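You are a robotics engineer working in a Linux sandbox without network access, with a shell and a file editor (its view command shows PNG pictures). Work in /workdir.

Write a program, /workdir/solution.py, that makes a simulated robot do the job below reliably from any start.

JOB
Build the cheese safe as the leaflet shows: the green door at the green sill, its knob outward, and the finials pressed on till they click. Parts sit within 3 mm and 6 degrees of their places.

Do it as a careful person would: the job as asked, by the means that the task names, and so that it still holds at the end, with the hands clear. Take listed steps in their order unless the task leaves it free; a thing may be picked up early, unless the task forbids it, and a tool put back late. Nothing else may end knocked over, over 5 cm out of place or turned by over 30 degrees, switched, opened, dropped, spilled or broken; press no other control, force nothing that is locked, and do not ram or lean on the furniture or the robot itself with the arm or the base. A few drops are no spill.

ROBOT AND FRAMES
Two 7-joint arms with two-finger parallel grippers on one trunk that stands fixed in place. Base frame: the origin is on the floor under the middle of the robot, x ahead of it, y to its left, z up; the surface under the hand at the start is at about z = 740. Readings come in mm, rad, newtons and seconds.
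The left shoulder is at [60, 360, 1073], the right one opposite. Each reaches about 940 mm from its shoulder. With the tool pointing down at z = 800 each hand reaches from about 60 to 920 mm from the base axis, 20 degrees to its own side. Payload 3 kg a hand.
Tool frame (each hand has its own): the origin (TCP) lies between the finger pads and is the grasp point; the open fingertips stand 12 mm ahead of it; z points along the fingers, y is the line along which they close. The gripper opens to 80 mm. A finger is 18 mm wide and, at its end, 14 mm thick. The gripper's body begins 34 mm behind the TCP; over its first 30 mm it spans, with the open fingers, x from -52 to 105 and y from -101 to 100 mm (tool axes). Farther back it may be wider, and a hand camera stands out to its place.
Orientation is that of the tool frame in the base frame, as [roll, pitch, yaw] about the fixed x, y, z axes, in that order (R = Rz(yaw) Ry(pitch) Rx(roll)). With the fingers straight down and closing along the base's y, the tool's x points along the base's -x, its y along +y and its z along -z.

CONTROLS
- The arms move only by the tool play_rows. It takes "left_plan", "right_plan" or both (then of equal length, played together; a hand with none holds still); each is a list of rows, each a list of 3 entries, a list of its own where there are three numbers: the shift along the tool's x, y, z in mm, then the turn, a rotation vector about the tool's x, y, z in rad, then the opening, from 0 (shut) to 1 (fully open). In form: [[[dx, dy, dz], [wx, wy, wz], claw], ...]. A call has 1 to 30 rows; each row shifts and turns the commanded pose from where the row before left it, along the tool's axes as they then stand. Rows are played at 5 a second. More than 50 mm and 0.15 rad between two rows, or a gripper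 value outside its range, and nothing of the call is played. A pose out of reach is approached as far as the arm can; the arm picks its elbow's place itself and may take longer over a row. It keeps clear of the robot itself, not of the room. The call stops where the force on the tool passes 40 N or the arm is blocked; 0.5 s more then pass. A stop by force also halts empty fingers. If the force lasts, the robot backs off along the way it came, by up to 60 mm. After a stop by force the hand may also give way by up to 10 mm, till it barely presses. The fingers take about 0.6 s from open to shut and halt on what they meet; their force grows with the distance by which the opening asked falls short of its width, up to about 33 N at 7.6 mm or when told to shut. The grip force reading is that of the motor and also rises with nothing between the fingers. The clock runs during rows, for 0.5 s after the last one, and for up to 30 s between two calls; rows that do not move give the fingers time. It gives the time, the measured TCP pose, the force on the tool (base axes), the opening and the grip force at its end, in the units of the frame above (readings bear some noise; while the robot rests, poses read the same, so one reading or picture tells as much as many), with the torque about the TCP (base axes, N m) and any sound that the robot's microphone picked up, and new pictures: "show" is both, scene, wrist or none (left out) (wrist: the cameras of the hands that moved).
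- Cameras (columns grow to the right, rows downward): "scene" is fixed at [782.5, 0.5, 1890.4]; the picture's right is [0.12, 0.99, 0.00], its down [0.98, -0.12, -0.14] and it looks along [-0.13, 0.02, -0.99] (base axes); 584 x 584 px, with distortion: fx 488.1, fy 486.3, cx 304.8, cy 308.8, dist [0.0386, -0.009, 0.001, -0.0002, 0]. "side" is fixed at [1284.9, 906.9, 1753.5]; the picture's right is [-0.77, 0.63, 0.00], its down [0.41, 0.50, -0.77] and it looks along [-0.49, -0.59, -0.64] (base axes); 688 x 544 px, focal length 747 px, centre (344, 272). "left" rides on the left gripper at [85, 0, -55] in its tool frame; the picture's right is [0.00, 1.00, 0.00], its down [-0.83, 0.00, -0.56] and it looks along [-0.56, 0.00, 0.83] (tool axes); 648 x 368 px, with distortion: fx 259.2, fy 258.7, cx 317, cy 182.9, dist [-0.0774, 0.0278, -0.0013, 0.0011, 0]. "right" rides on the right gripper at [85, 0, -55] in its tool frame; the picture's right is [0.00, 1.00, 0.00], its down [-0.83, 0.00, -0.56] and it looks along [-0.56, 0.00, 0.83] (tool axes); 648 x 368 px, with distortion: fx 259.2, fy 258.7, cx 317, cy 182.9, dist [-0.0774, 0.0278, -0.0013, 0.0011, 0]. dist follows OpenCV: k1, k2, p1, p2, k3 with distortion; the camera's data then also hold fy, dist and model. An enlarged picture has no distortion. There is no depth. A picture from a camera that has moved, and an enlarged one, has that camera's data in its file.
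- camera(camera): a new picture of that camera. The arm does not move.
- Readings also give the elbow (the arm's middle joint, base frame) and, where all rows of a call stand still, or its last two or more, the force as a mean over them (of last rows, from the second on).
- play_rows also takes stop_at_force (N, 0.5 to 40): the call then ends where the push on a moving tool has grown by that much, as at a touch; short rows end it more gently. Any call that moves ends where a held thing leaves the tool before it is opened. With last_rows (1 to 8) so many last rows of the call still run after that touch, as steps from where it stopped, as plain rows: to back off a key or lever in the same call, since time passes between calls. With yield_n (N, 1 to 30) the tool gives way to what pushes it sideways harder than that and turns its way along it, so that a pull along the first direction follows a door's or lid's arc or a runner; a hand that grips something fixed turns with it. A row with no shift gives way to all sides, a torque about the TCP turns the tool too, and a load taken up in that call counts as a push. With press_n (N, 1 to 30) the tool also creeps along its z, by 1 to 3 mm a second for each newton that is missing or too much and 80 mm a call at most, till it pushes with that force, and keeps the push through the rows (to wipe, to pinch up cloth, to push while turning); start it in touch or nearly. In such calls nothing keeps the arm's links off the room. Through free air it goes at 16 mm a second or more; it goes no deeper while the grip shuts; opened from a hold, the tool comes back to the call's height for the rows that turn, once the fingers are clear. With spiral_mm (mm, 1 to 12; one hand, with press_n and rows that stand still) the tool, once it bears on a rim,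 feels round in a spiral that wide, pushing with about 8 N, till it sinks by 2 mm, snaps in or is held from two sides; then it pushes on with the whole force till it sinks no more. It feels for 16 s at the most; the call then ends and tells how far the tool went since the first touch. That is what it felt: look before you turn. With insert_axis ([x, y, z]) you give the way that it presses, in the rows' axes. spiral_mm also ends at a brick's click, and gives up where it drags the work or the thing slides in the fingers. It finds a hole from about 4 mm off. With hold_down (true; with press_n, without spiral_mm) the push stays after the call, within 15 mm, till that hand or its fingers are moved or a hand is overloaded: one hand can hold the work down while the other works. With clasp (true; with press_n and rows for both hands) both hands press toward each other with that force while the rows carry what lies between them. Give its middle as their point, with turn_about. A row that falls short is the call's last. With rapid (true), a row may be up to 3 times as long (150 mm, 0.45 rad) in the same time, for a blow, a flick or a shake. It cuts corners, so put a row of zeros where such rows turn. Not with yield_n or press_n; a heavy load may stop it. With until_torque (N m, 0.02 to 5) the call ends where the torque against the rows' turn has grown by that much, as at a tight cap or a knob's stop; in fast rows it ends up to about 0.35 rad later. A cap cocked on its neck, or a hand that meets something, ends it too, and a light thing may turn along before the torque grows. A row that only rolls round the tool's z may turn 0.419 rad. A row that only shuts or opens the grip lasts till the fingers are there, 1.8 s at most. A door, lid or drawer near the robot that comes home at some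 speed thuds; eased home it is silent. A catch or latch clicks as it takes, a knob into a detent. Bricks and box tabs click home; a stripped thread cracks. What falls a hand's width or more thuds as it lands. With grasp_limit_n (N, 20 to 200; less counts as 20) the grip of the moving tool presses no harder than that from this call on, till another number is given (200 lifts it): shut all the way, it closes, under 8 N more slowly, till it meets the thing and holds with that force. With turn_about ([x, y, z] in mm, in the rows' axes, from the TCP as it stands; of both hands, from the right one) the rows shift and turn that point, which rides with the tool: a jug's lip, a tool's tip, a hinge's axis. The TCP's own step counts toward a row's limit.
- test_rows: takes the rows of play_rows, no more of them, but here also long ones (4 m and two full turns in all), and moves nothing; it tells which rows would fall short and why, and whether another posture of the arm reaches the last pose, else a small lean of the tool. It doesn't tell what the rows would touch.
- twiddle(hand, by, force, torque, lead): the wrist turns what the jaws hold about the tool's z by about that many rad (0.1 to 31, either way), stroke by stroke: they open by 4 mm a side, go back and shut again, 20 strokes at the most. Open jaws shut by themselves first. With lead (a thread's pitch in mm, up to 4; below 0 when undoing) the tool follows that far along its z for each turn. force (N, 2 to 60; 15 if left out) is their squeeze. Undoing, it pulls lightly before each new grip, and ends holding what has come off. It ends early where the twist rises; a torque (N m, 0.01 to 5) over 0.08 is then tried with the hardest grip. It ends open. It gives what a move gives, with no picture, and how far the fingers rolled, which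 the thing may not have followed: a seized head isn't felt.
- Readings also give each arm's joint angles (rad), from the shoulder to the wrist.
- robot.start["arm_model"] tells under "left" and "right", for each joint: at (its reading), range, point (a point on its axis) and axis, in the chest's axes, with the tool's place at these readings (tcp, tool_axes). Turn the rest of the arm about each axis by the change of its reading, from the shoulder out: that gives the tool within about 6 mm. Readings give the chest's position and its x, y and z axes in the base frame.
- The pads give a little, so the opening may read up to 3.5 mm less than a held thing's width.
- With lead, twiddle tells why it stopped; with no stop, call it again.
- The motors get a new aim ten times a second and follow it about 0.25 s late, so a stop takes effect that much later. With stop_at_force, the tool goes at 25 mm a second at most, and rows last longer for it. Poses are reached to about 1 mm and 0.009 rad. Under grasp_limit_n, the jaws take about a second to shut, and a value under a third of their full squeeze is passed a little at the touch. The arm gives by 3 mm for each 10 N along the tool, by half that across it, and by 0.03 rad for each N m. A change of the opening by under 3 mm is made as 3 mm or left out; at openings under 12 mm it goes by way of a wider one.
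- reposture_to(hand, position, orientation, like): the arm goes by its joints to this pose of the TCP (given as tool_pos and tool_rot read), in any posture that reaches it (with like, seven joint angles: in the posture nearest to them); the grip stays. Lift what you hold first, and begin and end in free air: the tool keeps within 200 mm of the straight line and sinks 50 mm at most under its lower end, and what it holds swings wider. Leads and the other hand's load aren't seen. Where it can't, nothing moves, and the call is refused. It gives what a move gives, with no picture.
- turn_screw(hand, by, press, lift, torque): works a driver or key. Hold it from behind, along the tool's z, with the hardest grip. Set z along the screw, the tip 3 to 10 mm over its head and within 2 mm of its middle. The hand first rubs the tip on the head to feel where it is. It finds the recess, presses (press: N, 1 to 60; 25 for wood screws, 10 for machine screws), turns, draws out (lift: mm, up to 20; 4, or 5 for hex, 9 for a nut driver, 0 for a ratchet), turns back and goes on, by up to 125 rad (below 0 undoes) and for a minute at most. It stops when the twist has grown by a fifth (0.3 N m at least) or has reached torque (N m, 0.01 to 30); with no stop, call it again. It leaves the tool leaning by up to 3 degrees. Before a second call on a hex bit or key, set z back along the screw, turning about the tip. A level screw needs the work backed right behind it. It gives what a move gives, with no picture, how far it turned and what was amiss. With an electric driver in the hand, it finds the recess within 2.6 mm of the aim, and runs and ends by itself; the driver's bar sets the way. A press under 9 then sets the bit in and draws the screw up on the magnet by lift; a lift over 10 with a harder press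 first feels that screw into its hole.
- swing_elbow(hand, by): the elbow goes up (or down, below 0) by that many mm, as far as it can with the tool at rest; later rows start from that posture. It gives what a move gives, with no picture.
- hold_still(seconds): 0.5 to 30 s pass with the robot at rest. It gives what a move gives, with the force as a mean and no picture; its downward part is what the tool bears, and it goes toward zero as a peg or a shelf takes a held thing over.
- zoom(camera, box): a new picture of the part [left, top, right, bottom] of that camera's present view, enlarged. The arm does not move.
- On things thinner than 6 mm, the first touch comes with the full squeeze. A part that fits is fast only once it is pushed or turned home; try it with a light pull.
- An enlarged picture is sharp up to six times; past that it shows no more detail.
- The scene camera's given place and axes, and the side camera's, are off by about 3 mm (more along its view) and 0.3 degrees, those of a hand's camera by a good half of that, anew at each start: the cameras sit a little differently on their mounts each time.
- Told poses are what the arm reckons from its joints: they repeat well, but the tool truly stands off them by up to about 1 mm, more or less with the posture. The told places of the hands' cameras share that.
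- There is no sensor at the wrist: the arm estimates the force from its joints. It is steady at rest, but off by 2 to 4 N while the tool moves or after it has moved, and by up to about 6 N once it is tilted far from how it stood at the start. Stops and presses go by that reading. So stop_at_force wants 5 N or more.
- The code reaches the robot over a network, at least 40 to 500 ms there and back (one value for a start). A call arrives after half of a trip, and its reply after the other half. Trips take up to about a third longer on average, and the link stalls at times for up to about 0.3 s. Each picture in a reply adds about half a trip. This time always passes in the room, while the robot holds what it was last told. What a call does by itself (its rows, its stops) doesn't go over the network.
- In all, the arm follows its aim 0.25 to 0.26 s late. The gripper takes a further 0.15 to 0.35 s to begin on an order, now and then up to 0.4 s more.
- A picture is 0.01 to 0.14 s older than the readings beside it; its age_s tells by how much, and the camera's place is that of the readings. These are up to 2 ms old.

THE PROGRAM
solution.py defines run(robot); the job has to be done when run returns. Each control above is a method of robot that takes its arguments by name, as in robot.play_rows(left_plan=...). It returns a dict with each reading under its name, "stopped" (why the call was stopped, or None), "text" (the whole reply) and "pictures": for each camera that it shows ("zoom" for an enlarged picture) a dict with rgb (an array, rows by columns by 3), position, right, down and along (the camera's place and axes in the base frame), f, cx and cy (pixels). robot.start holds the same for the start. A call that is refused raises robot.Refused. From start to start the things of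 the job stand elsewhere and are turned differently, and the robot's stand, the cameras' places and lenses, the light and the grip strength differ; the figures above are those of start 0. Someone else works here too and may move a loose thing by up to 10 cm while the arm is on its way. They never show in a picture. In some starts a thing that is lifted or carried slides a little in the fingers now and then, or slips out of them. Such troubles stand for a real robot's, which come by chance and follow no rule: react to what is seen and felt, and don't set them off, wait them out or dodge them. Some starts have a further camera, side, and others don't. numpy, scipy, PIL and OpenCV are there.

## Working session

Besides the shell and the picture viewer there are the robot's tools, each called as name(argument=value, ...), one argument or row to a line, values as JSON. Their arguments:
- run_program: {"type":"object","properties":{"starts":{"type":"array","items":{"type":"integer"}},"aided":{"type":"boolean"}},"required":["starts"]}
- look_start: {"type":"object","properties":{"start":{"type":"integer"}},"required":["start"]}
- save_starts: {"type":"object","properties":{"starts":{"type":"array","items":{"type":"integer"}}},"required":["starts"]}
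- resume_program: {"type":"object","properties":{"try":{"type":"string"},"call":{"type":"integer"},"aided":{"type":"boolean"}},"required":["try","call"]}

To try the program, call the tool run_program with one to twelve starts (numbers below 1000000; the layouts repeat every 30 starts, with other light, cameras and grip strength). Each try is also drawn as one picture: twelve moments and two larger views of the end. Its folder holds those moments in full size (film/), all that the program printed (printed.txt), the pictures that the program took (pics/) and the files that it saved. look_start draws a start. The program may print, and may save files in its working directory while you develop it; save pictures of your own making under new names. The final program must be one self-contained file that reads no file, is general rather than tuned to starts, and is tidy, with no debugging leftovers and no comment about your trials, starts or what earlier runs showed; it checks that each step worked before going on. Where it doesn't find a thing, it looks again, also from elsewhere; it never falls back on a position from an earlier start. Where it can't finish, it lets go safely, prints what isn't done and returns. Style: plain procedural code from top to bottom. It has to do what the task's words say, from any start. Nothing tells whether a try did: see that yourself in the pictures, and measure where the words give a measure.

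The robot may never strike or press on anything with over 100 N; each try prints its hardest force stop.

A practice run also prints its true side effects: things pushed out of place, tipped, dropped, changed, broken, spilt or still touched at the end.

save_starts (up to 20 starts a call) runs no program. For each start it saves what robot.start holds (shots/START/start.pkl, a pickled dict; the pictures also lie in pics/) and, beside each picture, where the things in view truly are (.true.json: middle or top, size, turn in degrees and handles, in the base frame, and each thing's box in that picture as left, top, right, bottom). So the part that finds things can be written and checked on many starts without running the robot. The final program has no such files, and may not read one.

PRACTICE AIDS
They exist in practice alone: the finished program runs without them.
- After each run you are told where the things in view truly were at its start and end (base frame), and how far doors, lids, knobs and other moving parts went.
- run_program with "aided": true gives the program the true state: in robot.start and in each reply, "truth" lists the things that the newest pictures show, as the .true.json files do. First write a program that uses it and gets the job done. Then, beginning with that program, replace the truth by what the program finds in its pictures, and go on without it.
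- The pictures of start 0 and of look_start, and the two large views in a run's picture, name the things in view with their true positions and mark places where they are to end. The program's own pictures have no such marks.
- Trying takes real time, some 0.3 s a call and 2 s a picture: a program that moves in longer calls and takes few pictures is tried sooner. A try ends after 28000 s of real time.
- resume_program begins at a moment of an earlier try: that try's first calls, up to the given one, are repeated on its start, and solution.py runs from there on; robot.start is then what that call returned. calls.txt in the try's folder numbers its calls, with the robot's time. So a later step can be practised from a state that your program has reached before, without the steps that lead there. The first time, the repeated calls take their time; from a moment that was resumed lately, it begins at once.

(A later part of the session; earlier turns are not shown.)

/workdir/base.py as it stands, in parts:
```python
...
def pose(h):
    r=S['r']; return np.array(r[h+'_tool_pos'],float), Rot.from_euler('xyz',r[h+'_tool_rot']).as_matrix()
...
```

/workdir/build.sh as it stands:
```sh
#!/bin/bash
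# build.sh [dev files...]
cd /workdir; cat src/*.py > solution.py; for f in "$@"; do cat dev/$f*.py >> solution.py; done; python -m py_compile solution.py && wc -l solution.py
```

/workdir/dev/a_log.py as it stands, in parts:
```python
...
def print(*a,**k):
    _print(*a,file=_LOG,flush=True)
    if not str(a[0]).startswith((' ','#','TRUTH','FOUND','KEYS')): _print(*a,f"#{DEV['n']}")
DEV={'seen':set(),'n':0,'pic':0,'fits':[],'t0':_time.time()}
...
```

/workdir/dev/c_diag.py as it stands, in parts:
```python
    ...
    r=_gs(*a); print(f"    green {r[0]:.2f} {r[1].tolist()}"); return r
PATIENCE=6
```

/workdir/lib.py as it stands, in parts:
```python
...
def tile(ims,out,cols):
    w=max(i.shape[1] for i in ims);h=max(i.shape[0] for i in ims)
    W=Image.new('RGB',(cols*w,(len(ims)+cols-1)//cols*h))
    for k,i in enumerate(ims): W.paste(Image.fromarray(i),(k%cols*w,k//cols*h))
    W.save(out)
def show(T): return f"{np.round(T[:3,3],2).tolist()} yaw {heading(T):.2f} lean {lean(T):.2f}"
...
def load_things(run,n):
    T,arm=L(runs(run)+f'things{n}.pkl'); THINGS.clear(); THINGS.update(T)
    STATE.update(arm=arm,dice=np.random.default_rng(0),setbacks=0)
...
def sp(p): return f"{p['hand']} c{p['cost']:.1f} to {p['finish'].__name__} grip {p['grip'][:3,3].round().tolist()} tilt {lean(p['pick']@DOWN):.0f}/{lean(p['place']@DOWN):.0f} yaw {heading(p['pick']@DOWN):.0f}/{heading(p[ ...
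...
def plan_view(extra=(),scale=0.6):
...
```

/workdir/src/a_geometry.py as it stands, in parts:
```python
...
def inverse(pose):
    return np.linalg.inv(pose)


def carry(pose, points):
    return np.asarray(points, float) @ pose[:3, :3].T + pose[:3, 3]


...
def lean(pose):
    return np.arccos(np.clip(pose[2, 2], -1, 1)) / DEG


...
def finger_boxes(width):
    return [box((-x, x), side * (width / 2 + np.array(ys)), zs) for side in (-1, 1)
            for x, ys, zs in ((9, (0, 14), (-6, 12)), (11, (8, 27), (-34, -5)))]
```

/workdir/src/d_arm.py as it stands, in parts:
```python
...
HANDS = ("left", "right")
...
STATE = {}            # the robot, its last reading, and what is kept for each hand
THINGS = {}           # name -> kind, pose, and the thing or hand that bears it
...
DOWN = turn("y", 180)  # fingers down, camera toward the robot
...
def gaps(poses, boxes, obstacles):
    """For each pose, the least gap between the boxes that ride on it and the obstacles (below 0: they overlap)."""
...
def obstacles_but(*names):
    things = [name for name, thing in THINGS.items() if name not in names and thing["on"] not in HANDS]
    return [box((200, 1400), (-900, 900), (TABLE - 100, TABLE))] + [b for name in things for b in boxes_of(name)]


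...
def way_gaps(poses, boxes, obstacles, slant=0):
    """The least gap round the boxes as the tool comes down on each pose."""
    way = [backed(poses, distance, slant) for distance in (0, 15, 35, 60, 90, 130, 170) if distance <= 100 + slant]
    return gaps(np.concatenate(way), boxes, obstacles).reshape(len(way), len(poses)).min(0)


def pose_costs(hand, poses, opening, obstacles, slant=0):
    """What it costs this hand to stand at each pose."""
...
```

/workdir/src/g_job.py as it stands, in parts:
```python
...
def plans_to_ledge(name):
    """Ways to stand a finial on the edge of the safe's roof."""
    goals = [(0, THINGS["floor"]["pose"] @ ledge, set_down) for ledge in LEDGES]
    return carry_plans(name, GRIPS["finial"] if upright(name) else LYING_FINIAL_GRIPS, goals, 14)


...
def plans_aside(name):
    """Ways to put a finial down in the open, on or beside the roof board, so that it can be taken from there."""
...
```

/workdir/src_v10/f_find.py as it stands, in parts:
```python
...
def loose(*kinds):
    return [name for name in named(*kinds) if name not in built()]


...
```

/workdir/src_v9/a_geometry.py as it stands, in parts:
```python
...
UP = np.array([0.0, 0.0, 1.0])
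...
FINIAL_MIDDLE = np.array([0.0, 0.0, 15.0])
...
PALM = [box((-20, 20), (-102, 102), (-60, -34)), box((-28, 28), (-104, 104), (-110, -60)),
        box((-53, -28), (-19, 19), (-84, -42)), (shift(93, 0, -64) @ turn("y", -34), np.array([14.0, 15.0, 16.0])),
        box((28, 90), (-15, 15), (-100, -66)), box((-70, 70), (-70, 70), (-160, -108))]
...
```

```bash
cd /workdir; cat > t81.py <<'EOF'
from lib import *
load_things('039_start34',4)
for sb in (0,1,3,4):
    STATE['setbacks']=sb
    for n in loose('finial'):
        t=time.time(); p=next(plans_to_ledge(n),None) or next(plans_aside(n),None); print(sb,n,show(THINGS[n]['pose']),p and sp(p)+f" {p['slant']}",round(time.time()-t))
EOF
python t81.py; cat dev/r_resume.py; grep -n "Taking stock" runs/039_start3[034]/printed.txt | cut -c1-120 | head -24
```

```text
0 finial 1 [643.3, 20.3, 752.0] yaw 0.00 lean 90.00 None 14
1 finial 1 [643.3, 20.3, 752.0] yaw 0.00 lean 90.00 None 15
3 finial 1 [643.3, 20.3, 752.0] yaw 0.00 lean 90.00 None 13
4 finial 1 [643.3, 20.3, 752.0] yaw 0.00 lean 90.00 None 14
_fh=free_hands
def free_hands():
    if DEV.get('resumed'): return _fh()
    DEV['resumed']=True
    T,_=pickle.load(open('/workdir/runs/034_start16/things3.pkl','rb')); THINGS.update(T)
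    name,hand='panel 1','right'
    add_thing(name,THINGS['rack']['pose']@shift(RACK_SLOTS[0],-40,12),'rack')
    plan=min([p for k in range(3) for p in islice(plans_to_seats(name,{k:0}),30) if p['hand']==hand],key=lambda p:sum(apart(at_height(p['place'],0),at_height(tool(hand),0))))
    print('resume plan',plan['place'][:3,3],tool(hand)[:3,3])
    STATE['opening'][hand]=0; STATE['in work']=name
    thing=THINGS[name]
    thing.update(way_back=dict(plan, home=inverse(THINGS["rack"]["pose"]) @ thing["pose"], bearer=thing["on"]), on=hand, pose=tool(hand) @ inverse(plan["grip"]))
    set_in(name,plan)
_begin=begin
def begin(robot):
    start=dict(robot.start,arm_model=pickle.load(open('/workdir/shots/16/start.pkl','rb'))['arm_model']) if 'arm_model' not in robot.start else robot.start
    first=pickle.load(open('/workdir/shots/16/start.pkl','rb'))
    class R: pass
    r=R(); r.start=first
    _begin(r); STATE.update(robot=robot,reading=start); STATE['aim']={h:tool(h) for h in HANDS}
def calibrate(hand): STATE['correction'][hand]=-np.array({'left':[2.0,1.2,-2.9],'right':[-1.9,0,1.2]}[hand])@STATE['camera'][hand]['pose'][:3,:3]
runs/039_start30/printed.txt:1:Taking stock again: the post 3 slipped out of the fingers #65
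runs/039_start30/printed.txt:2:Taking stock again: the post 3 was not found #100
runs/039_start30/printed.txt:3:Taking stock again: the post 3 is not where it was #140
runs/039_start30/printed.txt:4:Taking stock again: the post 3 was not found #172
runs/039_start30/printed.txt:6:Taking stock again: the post 4 slipped out of the fingers #232
runs/039_start30/printed.txt:7:Taking stock again: there is no way to take the next part #339
runs/039_start30/printed.txt:8:Taking stock again: there is no way to take the next part #367
runs/039_start30/printed.txt:9:Taking stock again: there is no way to take the next part #389
runs/039_start30/printed.txt:10:Taking stock again: there is no way to take the next part #411
runs/039_start30/printed.txt:11:Taking stock again: there is no way to take the next part #433
runs/039_start30/printed.txt:12:Taking stock again: there is no way to take the next part #455
runs/039_start30/printed.txt:13:Taking stock again: there is no way to take the next part #477
runs/039_start33/printed.txt:1:Taking stock again: the post 2 slipped out of the fingers #76
runs/039_start33/printed.txt:2:Taking stock again: the post 2 is not where it was #116
runs/039_start33/printed.txt:3:Taking stock again: the post 2 was not found #149
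runs/039_start33/printed.txt:4:Taking stock again: the post 2 was not found #182
runs/039_start33/printed.txt:5:Taking stock again: the post 2 was not found #215
runs/039_start33/printed.txt:6:Taking stock again: the post 2 is not where it was #254
runs/039_start33/printed.txt:7:Taking stock again: the post 2 is not where it was #293
runs/039_start34/printed.txt:4:Taking stock again: the finial 1 slipped out of the fingers #362
runs/039_start34/printed.txt:7:Taking stock again: there is no way to take the next part #485
runs/039_start34/printed.txt:8:Taking stock again: there is no way to take the next part #506
runs/039_start34/printed.txt:9:Taking stock again: there is no way to take the next part #524
runs/039_start34/printed.txt:10:Taking stock again: there is no way to take the next part #542
```

```bash
cd /workdir; cat > t82.py <<'EOF'
from lib import *
load_things('039_start34',4); STATE['setbacks']=4; name='finial 1'; pose=THINGS[name]['pose']; ob=obstacles_but(name)
print('rel',carry(inverse(THINGS['floor']['pose'])@pose,FINIAL_MIDDLE).round(),show(THINGS['floor']['pose']),pose[:3,2].round(2))
rng=np.random.default_rng(0); n=20000; c=carry(pose,FINIAL_MIDDLE)
P=np.tile(np.eye(4),(n,1,1)); A=np.c_[rng.uniform(0,360,n),rng.uniform(-70,70,n),rng.uniform(-30,30,n)]
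P[:,:3,:3]=Rotation.from_euler('ZYX',A,degrees=True).as_matrix()@DOWN[:3,:3]; P[:,:3,3]=c+UP*rng.uniform(4,12,n)[:,None]
for op in (36,46):
    k=np.flatnonzero(gaps(P,PALM,ob)>1); k1=k[gaps(P[k],finger_boxes(op),ob)>-2]
    k2=k1[way_gaps(P[k1],PALM,ob,70)>1]; k3=k2[way_gaps(P[k2],finger_boxes(op),ob,70)>-2]
    cs=np.array([pose_costs(h,P[k3],op,ob,70) for h in HANDS]); print(op,len(k),len(k1),len(k2),len(k3),np.isfinite(cs).sum(1))
    ok=k3[np.isfinite(cs).any(0)]; print(np.c_[A[ok],P[ok,2,3]-c[2]].round()[:8].tolist(), np.c_[A[k3],P[k3,2,3]-c[2]].round()[:8].tolist())
tile([plan_view()],'pics/a.png',1)
EOF
python t82.py
```

```text
rel [129.  61. -12.] [527.88, -59.36, 764.0] yaw 3.37 lean 0.00 [ 0.64 -0.77  0.  ]
36 357 173 172 172 [0 0]
[] [[189.0, -25.0, 11.0, 8.0], [162.0, -32.0, 9.0, 7.0], [173.0, -32.0, 6.0, 8.0], [189.0, -29.0, 1.0, 11.0], [46.0, 46.0, 23.0, 11.0], [353.0, 50.0, 10.0, 7.0], [169.0, -33.0, -12.0, 10.0], [204.0, -33.0, 1.0, 11.0]]
46 357 139 138 138 [0 0]
[] [[189.0, -25.0, 11.0, 8.0], [162.0, -32.0, 9.0, 7.0], [173.0, -32.0, 6.0, 8.0], [189.0, -29.0, 1.0, 11.0], [46.0, 46.0, 23.0, 11.0], [353.0, 50.0, 10.0, 7.0], [10.0, 41.0, 9.0, 9.0], [159.0, -29.0, 9.0, 6.0]]
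```

View /workdir/pics/a.png

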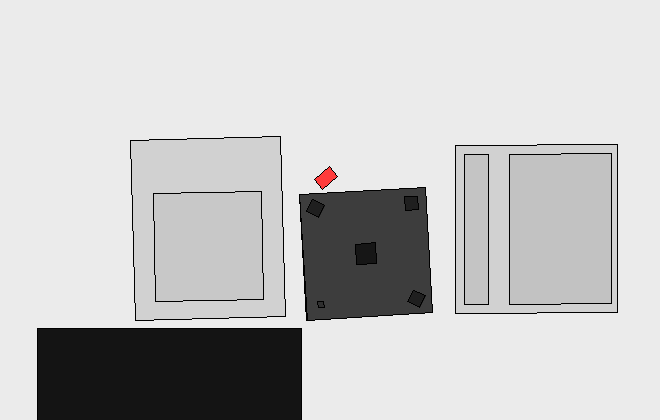

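```bash
cd /workdir; cat >> dev/c_diag.py <<'EOF'
_co=carry_out
def carry_out(name,plans):
    plans=iter(plans); p=next(plans,None)
    if p: print(f"CARRY {name} #{DEV['n']} {p['hand']} c{p['cost']:.1f} {p['finish'].__name__} grip {p['grip'][:3,3].round().tolist()} tilt {lean(p['pick']@DOWN):.0f} thick {p['thick']:.0f} slant {p['slant']}")
    _co(name,chain([p],plans) if p else plans)
_dr=drag
def drag(hand,start,change,force):
    made=_dr(hand,start,change,force); p=start[:3,3]
    print(f"DRAG #{DEV['n']} {hand} tilt {lean(start@DOWN):.0f} want {(carry(change,p)-p).round().tolist()} made {(carry(made,p)-p).round().tolist()}")
    return made
EOF
sed -i 's/^PATIENCE=6//' dev/c_diag.py; ./build.sh a c l; cat dev/a_log.py | head -70
```

```text
2358 solution.py


# ================================================================ DEV
import pickle, time as _time
_print=print
_LOG=open('log.txt','w')
def print(*a,**k):
    _print(*a,file=_LOG,flush=True)
    if not str(a[0]).startswith((' ','#','TRUTH','FOUND','KEYS')): _print(*a,f"#{DEV['n']}")
DEV={'seen':set(),'n':0,'pic':0,'fits':[],'t0':_time.time()}
def _show(T): return f"{np.round(T[:3,3],1).tolist()} y{heading(T):.1f} l{lean(T):.1f}"
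class _Robot:
    def __init__(s,r): s.r=r; s.start=r.start; s.Refused=r.Refused
    def __getattr__(s,n):
        f=getattr(s.r,n)
        def g(**k):
            DEV['n']+=1
            try: r=f(**k)
            except s.r.Refused as e:
                print(f"    #{DEV['n']} {n} REFUSED {str(e)[:200]}"); raise
            if n=='test_rows':
                if 'every row is in reach' not in r['text']: print('    test_rows',r['text'][:400].replace('\n',' / '))
                DEV['tr']=1; return r
            DEV.setdefault('calls',[]).append((n,k,{a:b for a,b in r.items() if a not in('pictures','truth')}))
            for c,p in (r.get('pictures') or {}).items(): p['tag']=DEV['pic']; DEV['pic']+=1
            if 'truth' in r and r['truth']:
                DEV['truth']=r['truth']
                new=[x for x in r['truth'] if 'centre' in x and (x['name'],str(x['centre']),x.get('tilt')) not in DEV['seen']]
                DEV['seen']|={(x['name'],str(x['centre']),x.get('tilt')) for x in new}
                if not r.get('pictures'): new=[x for x in new if min(np.linalg.norm(np.array(x['centre'])-r[h+'_tool_pos']) for h in HANDS)>110]
                if new: print(f"      true#{DEV['n']}",'; '.join(f"{x['name'].split()[-1]} {[int(v) for v in x['centre']]} {x.get('yaw') or 0:.0f}"+(f" t{x['tilt']:.0f}" if x.get('tilt') else '') for x in new))
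            ex=[l for l in r['text'].split('\n') if l and not l.startswith(('left_','right_','chest','time','left joints','right joints','truth','stops so far'))]
            if n in('play_rows','reposture_to','hold_still') and (r['stopped'] or ex):
                h='left' if 'left_plan' in k or k.get('hand')=='left' else 'right'
                print(f"    #{DEV['n']} {h[0]} {r[h+'_tool_pos']} F{r[h+'_force']} w{r[h+'_width']} {({a:b for a,b in k.items() if 'plan' not in a and a!='insert_axis'} if n=='play_rows' else n)} | "+' / '.join(ex).replace('the force on the tool changed by as much as was asked','TOUCH').replace("; the commanded pose now lies on the row's line, as far along as the tool got",'')[:260])
            return r
        return g
_as_view=as_view
def as_view(p,correction=(0,0,0)):
    v=_as_view(p,correction); v['tag']=p.get('tag'); return v
def _kind(model): return next((k for k,m in SHAPES.items() if m['edges'].shape==model['edges'].shape and np.allclose(m['edges'],model['edges'],atol=1e-4)),'comb')
_fit=fit
def fit(views,model,pose,spread,axes=None,others=()):
    P,s=_fit(views,model,pose,spread,axes,others)
    if not DEV.get('quiet'):
        A=pose if axes is None else axes; D=inverse(A)@P@inverse(pose)@A
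        kind=_kind(model)
        print(f"    fit{len(DEV['fits'])} {kind} {[v.get('tag') for v in views]} s{s:.2f} d{np.round(D[:3,3],1).tolist()} r{np.round(rotvec(D[:3,:3])/DEG,1).tolist()} -> {_show(P)}")
        DEV['fits'].append(dict(views=[{k:x for k,x in v.items() if k!='rgb'} for v in views],model=kind if kind!='comb' else model,pose=pose,spread=spread,axes=axes,others=others,result=P))
    return P,s
_approach=approach
def approach(name,plans):
    p=_approach(name,plans)
    print(f"#{DEV['n']} t{STATE['reading']['time']:.0f} plan {name}:", f"{p['hand']} c{p['cost']:.1f} to {p['finish'].__name__} {p['place'][:2,3].round().tolist()} h{p['grip'][2,3]:.0f} tilt {lean(p['pick']@DOWN):.0f}/{lean(p['place']@DOWN):.0f} yaw {heading(p['pick']@DOWN):.0f}/{heading(p['place']@DOWN):.0f} q{p['posture'].round(1).tolist()} w{p['thick']}")
    return p
_run=run
def run(robot):
    for c,p in (robot.start.get('pictures') or {}).items(): p['tag']=f'000_{c}'
    DEV['truth']=robot.start.get('truth'); DEV['seen']={(x['name'],str(x.get('centre')),x.get('tilt')) for x in DEV['truth'] or []}
    try: _run(_Robot(robot))
    finally:
        pickle.dump(DEV['fits'],open('fits.pkl','wb')); pickle.dump(DEV['calls'],open('calls.pkl','wb')); print('calls',DEV['n'],'sim',STATE['reading']['time'],'real',round(_time.time()-DEV['t0']))
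```

run_program(
  starts=[30,33],
  aided=true,
)

```text
start 30: the program ran to its end; ended at 821 s after 440 calls; force stops 0; side effects: none; picture: runs/040_start30/film.png
truly, at the start (base frame, mm): cheese safe floor middle [612.0, 49.0, 752.0], turned 96.0 degrees; grooved post middle [725.0, -145.0, 844.0], turned 90.0 degrees; grooved post middle [655.0, -145.0, 844.0], turned 180.0 degrees; grooved post middle [585.0, -145.0, 844.0], turned 90.0 degrees; grooved post middle [515.0, -145.0, 844.0], turned 0.0 degrees; gauze door middle [731.0, -285.0, 821.0], turned 90.0 degrees; gauze panel middle [655.0, -285.0, 821.0], turned 90.0 degrees; gauze panel middle [585.0, -285.0, 821.0], turned 90.0 degrees; gauze panel middle [515.0, -285.0, 821.0], turned 90.0 degrees; cheese safe roof middle [593.0, 314.0, 789.0], turned 87.0 degrees; wooden finial middle [737.0, 217.0, 768.0], turned 87.0 degrees; wooden finial middle [740.0, 277.0, 768.0], turned 87.0 degrees; wooden finial middle [743.0, 337.0, 768.0], turned 87.0 degrees; wooden finial middle [745.0, 397.0, 768.0], turned 87.0 degrees; panel board middle [620.0, -245.0, 754.0], turned 90.0 degrees; leaflet middle [350.0, 365.0, 873.0], turned 90.0 degrees
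truly, at the end (base frame, mm): cheese safe floor middle [612.0, 49.0, 752.0], turned 96.0 degrees; grooved post middle [699.0, -23.0, 842.0], turned 95.0 degrees; grooved post middle [524.0, 120.0, 842.0], turned -84.0 degrees; grooved post middle [684.0, 137.0, 842.0], turned -174.0 degrees; grooved post middle [540.0, -38.0, 842.0], turned 5.0 degrees; gauze door middle [698.0, 58.0, 833.0], turned 96.0 degrees; gauze panel middle [604.0, 128.0, 833.0], turned 6.0 degrees; gauze panel middle [533.0, 40.0, 833.0], turned 96.0 degrees; gauze panel middle [620.0, -31.0, 833.0], turned 6.0 degrees; cheese safe roof middle [612.0, 50.0, 932.0], turned 96.0 degrees; wooden finial middle [684.0, 137.0, 933.0], turned 93.0 degrees; wooden finial middle [524.0, 120.0, 933.0], turned 95.0 degrees; wooden finial middle [540.0, -38.0, 933.0], turned 109.0 degrees; wooden finial middle [699.0, -23.0, 933.0], turned 107.0 degrees; copper jam pan middle [420.0, -860.0, 905.0], turned 90.0 degrees; leaflet middle [350.0, 365.0, 873.0], turned 90.0 degrees
CARRY post 2 #29 left c0.8 set_in grip [0.0, 0.0, 135.0] tilt 0 thick 24 slant 0 #29
CARRY post 3 #52 right c0.7 set_in grip [0.0, 0.0, 135.0] tilt 0 thick 24 slant 0 #52
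CARRY post 4 #73 right c0.3 set_in grip [0.0, 0.0, 135.0] tilt 0 thick 24 slant 0 #73
CARRY post 1 #92 right c0.3 set_in grip [0.0, 0.0, 135.0] tilt 0 thick 24 slant 0 #92
CARRY panel 1 #121 right c1.3 set_in grip [-0.0, -23.0, 112.0] tilt 0 thick 2 slant 0 #121
CARRY panel 3 #150 right c1.1 set_in grip [-0.0, -23.0, 112.0] tilt 0 thick 2 slant 0 #150
CARRY panel 2 #182 right c0.6 set_in grip [-0.0, -23.0, 112.0] tilt 0 thick 2 slant 0 #182
CARRY door #215 right c0.8 set_in grip [-0.0, -23.0, 112.0] tilt 0 thick 2 slant 0 #215
CARRY roof #254 left c0.3 set_in grip [0.0, 0.0, 32.0] tilt 0 thick 26 slant 0 #254
CARRY finial 1 #293 left c2.1 set_in grip [0.0, 0.0, 17.0] tilt 20 thick 24 slant 0 #293
CARRY finial 2 #313 left c1.1 set_in grip [0.0, 0.0, 17.0] tilt 0 thick 24 slant 0 #313
CARRY finial 3 #333 left c1.0 set_in grip [0.0, 0.0, 17.0] tilt 0 thick 24 slant 0 #333
Taking stock again: the finial 3 is not where it was #338
CARRY finial 4 #370 left c1.0 set_in grip [0.0, 0.0, 17.0] tilt 0 thick 24 slant 0 #370
Taking stock again: there is no way to take the next part #395
CARRY finial 3 #416 left c3.3 set_in grip [0.0, 0.0, 23.0] tilt 0 thick 24 slant 0 #416
The cheese safe is built. #440
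calls 440 sim 820.5 real 1051 #440

start 33: the program ran to its end; ended at 1552 s after 764 calls; force stops 0; side effects: none; picture: runs/040_start33/film.png
truly, at the start (base frame, mm): cheese safe floor middle [709.0, 44.0, 752.0], turned -174.0 degrees; grooved post middle [775.0, -145.0, 844.0], turned 90.0 degrees; grooved post middle [705.0, -145.0, 844.0], turned 180.0 degrees; grooved post middle [635.0, -145.0, 844.0], turned 90.0 degrees; grooved post middle [565.0, -145.0, 844.0], turned 0.0 degrees; gauze door middle [781.0, -285.0, 821.0], turned 90.0 degrees; gauze panel middle [705.0, -285.0, 821.0], turned 90.0 degrees; gauze panel middle [635.0, -285.0, 821.0], turned 90.0 degrees; gauze panel middle [565.0, -285.0, 821.0], turned 90.0 degrees; cheese safe roof middle [640.0, 305.0, 789.0], turned 90.0 degrees; wooden finial middle [779.0, 223.0, 764.0], turned -50.0 degrees; wooden finial middle [788.0, 275.0, 768.0], turned 90.0 degrees; wooden finial middle [788.0, 335.0, 768.0], turned 90.0 degrees; wooden finial middle [784.0, 377.0, 764.0], turned -160.0 degrees; leaflet middle [406.0, 346.0, 873.0], turned 90.0 degrees; copper jam pan middle [470.0, -860.0, 905.0], turned 90.0 degrees
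truly, at the end (base frame, mm): cheese safe floor middle [640.0, 30.0, 752.0], turned -177.0 degrees; grooved post middle [565.0, -54.0, 842.0], turned 5.0 degrees; grooved post middle [716.0, 114.0, 842.0], turned -177.0 degrees; grooved post middle [725.0, -45.0, 842.0], turned 93.0 degrees; grooved post middle [556.0, 105.0, 842.0], turned -87.0 degrees; gauze door middle [637.0, 115.0, 833.0], turned -177.0 degrees; gauze panel middle [720.0, 35.0, 833.0], turned 93.0 degrees; gauze panel middle [646.0, -49.0, 833.0], turned 3.0 degrees; gauze panel middle [560.0, 26.0, 833.0], turned 93.0 degrees; cheese safe roof middle [640.0, 31.0, 931.0], turned 93.0 degrees; wooden finial middle [761.0, 339.0, 764.0], turned -144.0 degrees; wooden finial middle [716.0, 114.0, 933.0], turned 93.0 degrees; wooden finial middle [792.0, 332.0, 768.0], turned 92.0 degrees; wooden finial middle [556.0, 105.0, 933.0], turned 79.0 degrees; copper jam pan middle [470.0, -860.0, 905.0], turned 90.0 degrees; leaflet middle [406.0, 346.0, 873.0], turned 90.0 degrees
DRAG #30 left tilt 0 want [-74.0, -13.0, -0.0] made [-72.0, -14.0, -0.0] #30
CARRY finial 1 #36 left c9.2 set_down grip [-5.0, 0.0, 15.0] tilt 0 thick 40 slant 0 #36
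Taking stock again: the finial 1 slipped out of the fingers #47
CARRY post 4 #73 right c1.7 set_in grip [0.0, 0.0, 135.0] tilt 0 thick 24 slant 0 #73
CARRY post 3 #93 right c0.9 set_in grip [0.0, 0.0, 135.0] tilt 0 thick 24 slant 0 #93
Taking stock again: the post 3 slipped out of the fingers #104
CARRY post 3 #144 left c9.4 pass_and_set_in grip [0.0, 6.0, 124.0] tilt 15 thick 24 slant 0 #144
CARRY post 1 #202 left c4.8 set_in grip [0.0, 0.0, 135.0] tilt 30 thick 24 slant 0 #202
CARRY post 2 #224 right c0.5 set_in grip [0.0, 0.0, 135.0] tilt 0 thick 24 slant 0 #224
CARRY panel 3 #256 right c1.6 set_in grip [-0.0, -23.0, 112.0] tilt 0 thick 2 slant 0 #256
CARRY panel 2 #288 right c1.1 set_in grip [-0.0, -23.0, 112.0] tilt 0 thick 2 slant 0 #288
CARRY panel 1 #318 right c0.6 set_in grip [-0.0, -23.0, 112.0] tilt 0 thick 2 slant 0 #318
CARRY door #349 right c0.9 set_in grip [-0.0, -23.0, 112.0] tilt 8 thick 2 slant 0 #349
CARRY roof #388 left c0.3 set_in grip [0.0, 0.0, 32.0] tilt 0 thick 26 slant 0 #388
CARRY finial 2 #425 left c1.0 set_in grip [0.0, 0.0, 17.0] tilt 0 thick 24 slant 0 #425
CARRY finial 3 #445 left c5.5 set_down grip [-6.0, 0.0, 16.0] tilt 0 thick 24 slant 0 #445
CARRY finial 3 #467 left c1.0 set_in grip [0.0, 0.0, 17.0] tilt 0 thick 24 slant 0 #467
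Taking stock again: there is no way to take the next part #487
Taking stock again: there is no way to take the next part #525
Taking stock again: there is no way to take the next part #559
Taking stock again: there is no way to take the next part #593
Taking stock again: there is no way to take the next part #627
Taking stock again: there is no way to take the next part #661
Taking stock again: there is no way to take the next part #695
Taking stock again: there is no way to take the next part #729
Taking stock again: there is no way to take the next part #763
Not done: the finial 1 is not in place; the finial 4 is not in place; not every finial has clicked #764
calls 764 sim 1552.3 real 1748 #764
```

```bash
cd /workdir; grep -v "^TRUTH\|^FOUND" runs/040_start33/log.txt | sed -n '/CARRY finial 1 /,/Taking stock/p' | cut -c1-200 | head -20; cat > t83.py <<'EOF'
from lib import *
load_things('040_start33',6); ims=[plan_view()]
for sb in (4,):
    STATE['setbacks']=sb
    for n in loose('finial'):
        print(n,show(THINGS[n]['pose']),THINGS[n]['pose'][:3,2].round(2))
        pose=THINGS[n]['pose']; ob=obstacles_but(n)
        rng=np.random.default_rng(0); N=6000; c=carry(pose,FINIAL_MIDDLE)
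        P=np.tile(np.eye(4),(N,1,1)); A=np.c_[rng.uniform(0,360,N),rng.uniform(-70,70,N),rng.uniform(-10,10,N)]
        P[:,:3,:3]=Rotation.from_euler('ZYX',A,degrees=True).as_matrix()@DOWN[:3,:3]; P[:,:3,3]=c+UP*rng.uniform(4,10,N)[:,None]
        cs=np.array([pose_costs(h,P,36,ob) for h in HANDS]); ok=np.isfinite(cs).any(0); print(ok.sum(),A[ok].round()[:12].tolist())
        for way in (plans_to_ledge,plans_aside):
            t=time.time(); p=next(way(n),None); print(way.__name__,p and sp(p),round(time.time()-t))
tile(ims,'pics/a.png',1)
EOF
python t83.py
```

```text
CARRY finial 1 #36 left c9.2 set_down grip [-5.0, 0.0, 15.0] tilt 0 thick 40 slant 0
#39 t86 plan finial 1: left c9.2 to set_down [762.0, 485.0] h15 tilt 0/0 yaw 23/45 q[0.1, 0.3, 0.1, 1.6, -0.0, 1.2, 0.6] w40.30508652763321
    fit4 finial [12] s0.64 d[0.2, -0.6, -1.2] r[0.0, 0.0, -0.3] -> [764.6, 229.8, 762.8] y167.4 l90.0
      true#47 finial [760, 341, 768] -141 t76; finial [790, 332, 769] 92 t3; finial [791, 376, 764] -47 t91
    #47 l [761.1, 485.0, 1001.2] F[1.1, 1.9, 0.9] w0.0 {} | heard: thud / stopped in row 15 (left hand): the held thing left the tool; the commanded pose is now the measured one
Taking stock again: the finial 1 slipped out of the fingers
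finial 1 [762.0, 336.0, 752.0] yaw 0.00 lean 0.00 [0. 0. 1.]
867 [[337.0, 11.0, -7.0], [1.0, -2.0, 1.0], [10.0, 21.0, -3.0], [353.0, -20.0, -5.0], [30.0, 12.0, -9.0], [21.0, 11.0, -4.0], [162.0, 3.0, -1.0], [33.0, 9.0, -7.0], [159.0, -7.0, 1.0], [179.0, -17.0, 4.0], [191.0, 21.0, 10.0], [353.0, -10.0, -10.0]]
plans_to_ledge left c1.1 to set_down grip [0.0, 0.0, 17.0] tilt 0/0 yaw 0/-27 at [636.0, 113.0, 933.0] 1
plans_aside left c1.2 to set_down grip [0.0, 0.0, 17.0] tilt 0/0 yaw -30/-60 at [789.0, 375.0, 769.0] 5
finial 4 [792.0, 333.0, 752.0] yaw 0.00 lean 0.00 [0. 0. 1.]
782 [[337.0, 11.0, -7.0], [1.0, -2.0, 1.0], [353.0, -20.0, -5.0], [206.0, 29.0, 3.0], [21.0, 11.0, -4.0], [162.0, 3.0, -1.0], [209.0, 35.0, -4.0], [159.0, -7.0, 1.0], [191.0, 21.0, 10.0], [353.0, -10.0, -10.0], [194.0, -15.0, 3.0], [335.0, -21.0, 2.0]]
plans_to_ledge left c1.1 to set_down grip [0.0, 0.0, 17.0] tilt 0/0 yaw 0/33 at [670.0, -50.0, 933.0] 1
plans_aside left c1.2 to set_down grip [0.0, 0.0, 17.0] tilt 0/0 yaw 0/0 at [681.0, 486.0, 757.0] 4
```

View /workdir/pics/a.png

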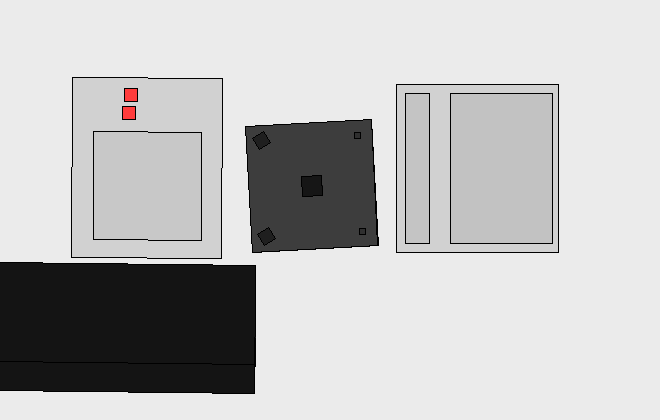

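```bash
cd /workdir; grep -v "^TRUTH\|^FOUND" runs/040_start33/log.txt | grep -A14 "part #487\|next part$" | grep "finial_in\|green\|Taking" | cut -c1-160 | head -24; grep -n "finial_in" runs/040_start33/log.txt | cut -c1-150 | head -14; sed -n '/^def green_spot/,/^def agreement/p' src/c_search.py; grep -n "^def " src/b_vision.py src/c_search.py
```

```text
Taking stock again: there is no way to take the next part
    green 0.60 [765.0, 339.0, 755.0]
    green 0.67 [762.0, 336.0, 767.0]
    green 0.44 [789.0, 330.0, 785.0]
    green 0.22 [651.0, 141.0, 931.0]
    green 0.65 [792.0, 333.0, 755.0]
    green 0.71 [792.0, 333.0, 767.0]
    green 0.49 [789.0, 330.0, 785.0]
    green 0.12 [666.0, 141.0, 931.0]
    finial_in [146, 147] [762.0, 336.0, 767.0] None
    finial_in [148, 149] [792.0, 333.0, 767.0] None
Taking stock again: there is no way to take the next part
    green 0.62 [765.0, 339.0, 755.0]
    green 0.64 [762.0, 336.0, 767.0]
    green 0.46 [789.0, 333.0, 785.0]
    green 0.09 [756.0, 99.0, 931.0]
    green 0.66 [792.0, 333.0, 755.0]
    green 0.69 [792.0, 333.0, 767.0]
    green 0.50 [789.0, 333.0, 785.0]
    green 0.08 [672.0, 123.0, 931.0]
    finial_in [164, 165] [762.0, 336.0, 767.0] None
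    finial_in [166, 167] [792.0, 333.0, 767.0] None
Taking stock again: there is no way to take the next part
    green 0.64 [765.0, 336.0, 755.0]
28:    finial_in [10, 11] [777.0, 222.0, 767.0] ([779.7, 224.3, 762.9], [0.93, -0.37, 0.0])
222:    finial_in [112, 113] [789.0, 276.0, 767.0] ([788.2, 275.8, 767.1], [-0.03, 0.01, 1.0])
223:    finial_in [114, 115] [786.0, 378.0, 767.0] ([791.1, 377.9, 761.9], [-0.7, -0.71, -0.01])
224:    finial_in [116, 117] [789.0, 336.0, 767.0] None
225:    finial_in [118, 119] [762.0, 336.0, 767.0] None
242:    finial_in [126, 127] [636.0, 113.0, 932.0] ([636.6, 114.5, 930.7], [-0.0, 0.0, 1.0])
269:    finial_in [146, 147] [762.0, 336.0, 767.0] None
270:    finial_in [148, 149] [792.0, 333.0, 767.0] None
285:    finial_in [164, 165] [762.0, 336.0, 767.0] None
286:    finial_in [166, 167] [792.0, 333.0, 767.0] None
301:    finial_in [182, 183] [762.0, 336.0, 767.0] None
302:    finial_in [184, 185] [792.0, 333.0, 767.0] None
317:    finial_in [200, 201] [762.0, 336.0, 767.0] None
318:    finial_in [202, 203] [792.0, 333.0, 767.0] None
def green_spot(views, z, boxes, greens, near=None):
    """How clear the best finial-sized green spot in the plane at z is, and its middle.
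    boxes may hide it; greens, the boxes of known green things, may also show behind it."""
    points = np.dstack([GRID, np.full(GRID.shape[:2], z)])
    values, seen = zip(*((green(rgb) * seen, seen) for rgb, seen in (from_above(view, z) for view in views)))
    cells = np.nonzero(cv2.dilate(np.max(values, 0), np.ones((3, 3))) > 0.3)
    for view, sees in zip(views, seen):
        eye = view["pose"][:3, 3]
        behind = eye + (points[cells] - eye) * (eye[2] - TABLE) / (eye[2] - z)
        sees[cells] &= ~hidden(eye, points[cells], boxes + view["hiders"]) & ~hidden(eye, behind, greens)
    value = np.sum(values, 0, where=seen) / np.maximum(np.sum(seen, 0), 1.8)
    score = cv2.GaussianBlur(value, (0, 0), 2) - cv2.GaussianBlur(value, (0, 0), 8)
    if near:
        score[np.linalg.norm(GRID - near[0][:2], axis=-1) > near[1]] = 0
    return score.max(), points[np.unravel_index(score.argmax(), score.shape)]


def green_patch(view, point):
    """The green patch of the picture that lies nearest to the point, as a mask, or None."""
    mask = cv2.morphologyEx((green(cv2.GaussianBlur(view["rgb"], (0, 0), 1.2)) > 0.3).astype(np.uint8), cv2.MORPH_CLOSE, np.ones((7, 7)))
    count, labels, stats, middles = cv2.connectedComponentsWithStats(mask)
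    scale = view["f"][0] / np.linalg.norm(point - view["pose"][:3, 3])
    fitting = [k for k in range(1, count) if 200 < stats[k, cv2.CC_STAT_AREA] / scale ** 2 < 2200]
    if not fitting:
        return None
    return labels == min(fitting, key=lambda k: np.linalg.norm(middles[k] - project(view, point)))


def finial_overlap(view, mask, pose):
    """How well a finial at this pose would cover the mask, from 0 to 1."""
    rims = project(view, carry(pose, FINIAL_RIMS)) / 4
    drawn = np.zeros(mask.shape, np.uint8)
    for k in range(len(rims) - 1):
        cv2.fillConvexPoly(drawn, cv2.convexHull((rims[k:k + 2].reshape(-1, 2) * 16 - 8).astype(np.int32)), 1, shift=4)
    return (drawn & mask).sum() / max((drawn | mask).sum(), 1)


def finial_in(views, point):
    """The pose of the finial that the views show near the point, however it lies, or None.
    The cameras are shifted so that their lines of sight to it meet."""
    masks = [green_patch(view, point) for view in views]
    if any(mask is None for mask in masks):
        return None
    lines = [sight_line(view, np.argwhere(mask).mean(0)[::-1] + 0.5) for view, mask in zip(views, masks)]
    across = [np.eye(3) - np.outer(line, line) for line in lines]
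    middle = np.linalg.solve(sum(across) + 1e-3 * np.eye(3), sum(a @ view["pose"][:3, 3] for a, view in zip(across, views)) + 1e-3 * point)
    views = [dict(view, pose=shift(*(a @ (middle - view["pose"][:3, 3]))) @ view["pose"]) for a, view in zip(across, views)]
    masks = [mask[2::4, 2::4].astype(np.uint8) for mask in masks]
    poses = [along((turn("z", yaw) @ turn("y", tip))[:3, 2], middle) @ shift(*-FINIAL_MIDDLE)
             for tip in range(0, 181, 15) for yaw in range(0, 360, 15 if 0 < tip < 180 else 360)]
    poses.sort(key=lambda pose: -sum(finial_overlap(view, mask, pose) for view, mask in zip(views, masks)))
    flipped = [pose @ shift(*FINIAL_MIDDLE) @ turn("x", 180) @ shift(*-FINIAL_MIDDLE) for pose in poses[:2]]
    fits = [fit(views, FINIAL, pose, (3, 3, 3, 12, 12, 0), pose @ shift(*FINIAL_MIDDLE)) for pose in poses[:3] + flipped]
    pose, support = max(fits, key=lambda found: found[1])
    return pose if support > 0.3 else None


def agreement(views, model, pose, others=()):
src/b_vision.py:5:def as_view(picture, correction=(0, 0, 0)):
src/b_vision.py:15:def project(view, points):
src/b_vision.py:29:def sight_line(view, pixel):
src/b_vision.py:36:def inside(view, pixels, border=2):
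src/b_vision.py:40:def sample(image, pixels):
src/b_vision.py:46:def green(rgb):
src/b_vision.py:51:def cool(rgb):
src/b_vision.py:56:def white(rgb):
src/b_vision.py:60:def hidden(eye, points, boxes):
src/b_vision.py:73:def behind_turned(eye, points, at, profile):
src/b_vision.py:81:def turned_edges(eye, at, profile):
src/b_vision.py:94:def edge_points(view, model, pose, others, most):
src/b_vision.py:118:def edges_near(view, pixels, normals, reach, most=8):
src/b_vision.py:137:def nudged(pose, axes, change):
src/b_vision.py:142:def edge_evidence(views, model, pose, axes, spread, others, most=450):
src/b_vision.py:167:def settle(moves, found, strengths, guesses, widths, middle):
src/b_vision.py:182:def fit(views, model, pose, spread, axes=None, others=()):
src/b_vision.py:213:def best_fit(views, model, starts, spread, axes=None, others=()):
src/c_search.py:11:def from_above(view, z):
src/c_search.py:17:def edge_maps(views, z):
src/c_search.py:32:def colour_map(views, z, colour):
src/c_search.py:36:def peaks_of(score, count, spacing):
src/c_search.py:44:def search(views, model, rest, yaws, marks=(), colour=green, near=None):
src/c_search.py:77:def colour_at(views, points, colour=green, boxes=()):
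src/c_search.py:88:def green_spot(views, z, boxes, greens, near=None):
src/c_search.py:105:def green_patch(view, point):
src/c_search.py:116:def finial_overlap(view, mask, pose):
src/c_search.py:125:def finial_in(views, point):
src/c_search.py:145:def agreement(views, model, pose, others=()):
src/c_search.py:151:def surface_seen(views):
src/c_search.py:170:def thin_matter(views, surfaces, grid, boxes):
src/c_search.py:183:def bars_in(views, surfaces, middle, boxes):
src/c_search.py:210:def fit_post(views, middle, others):
```

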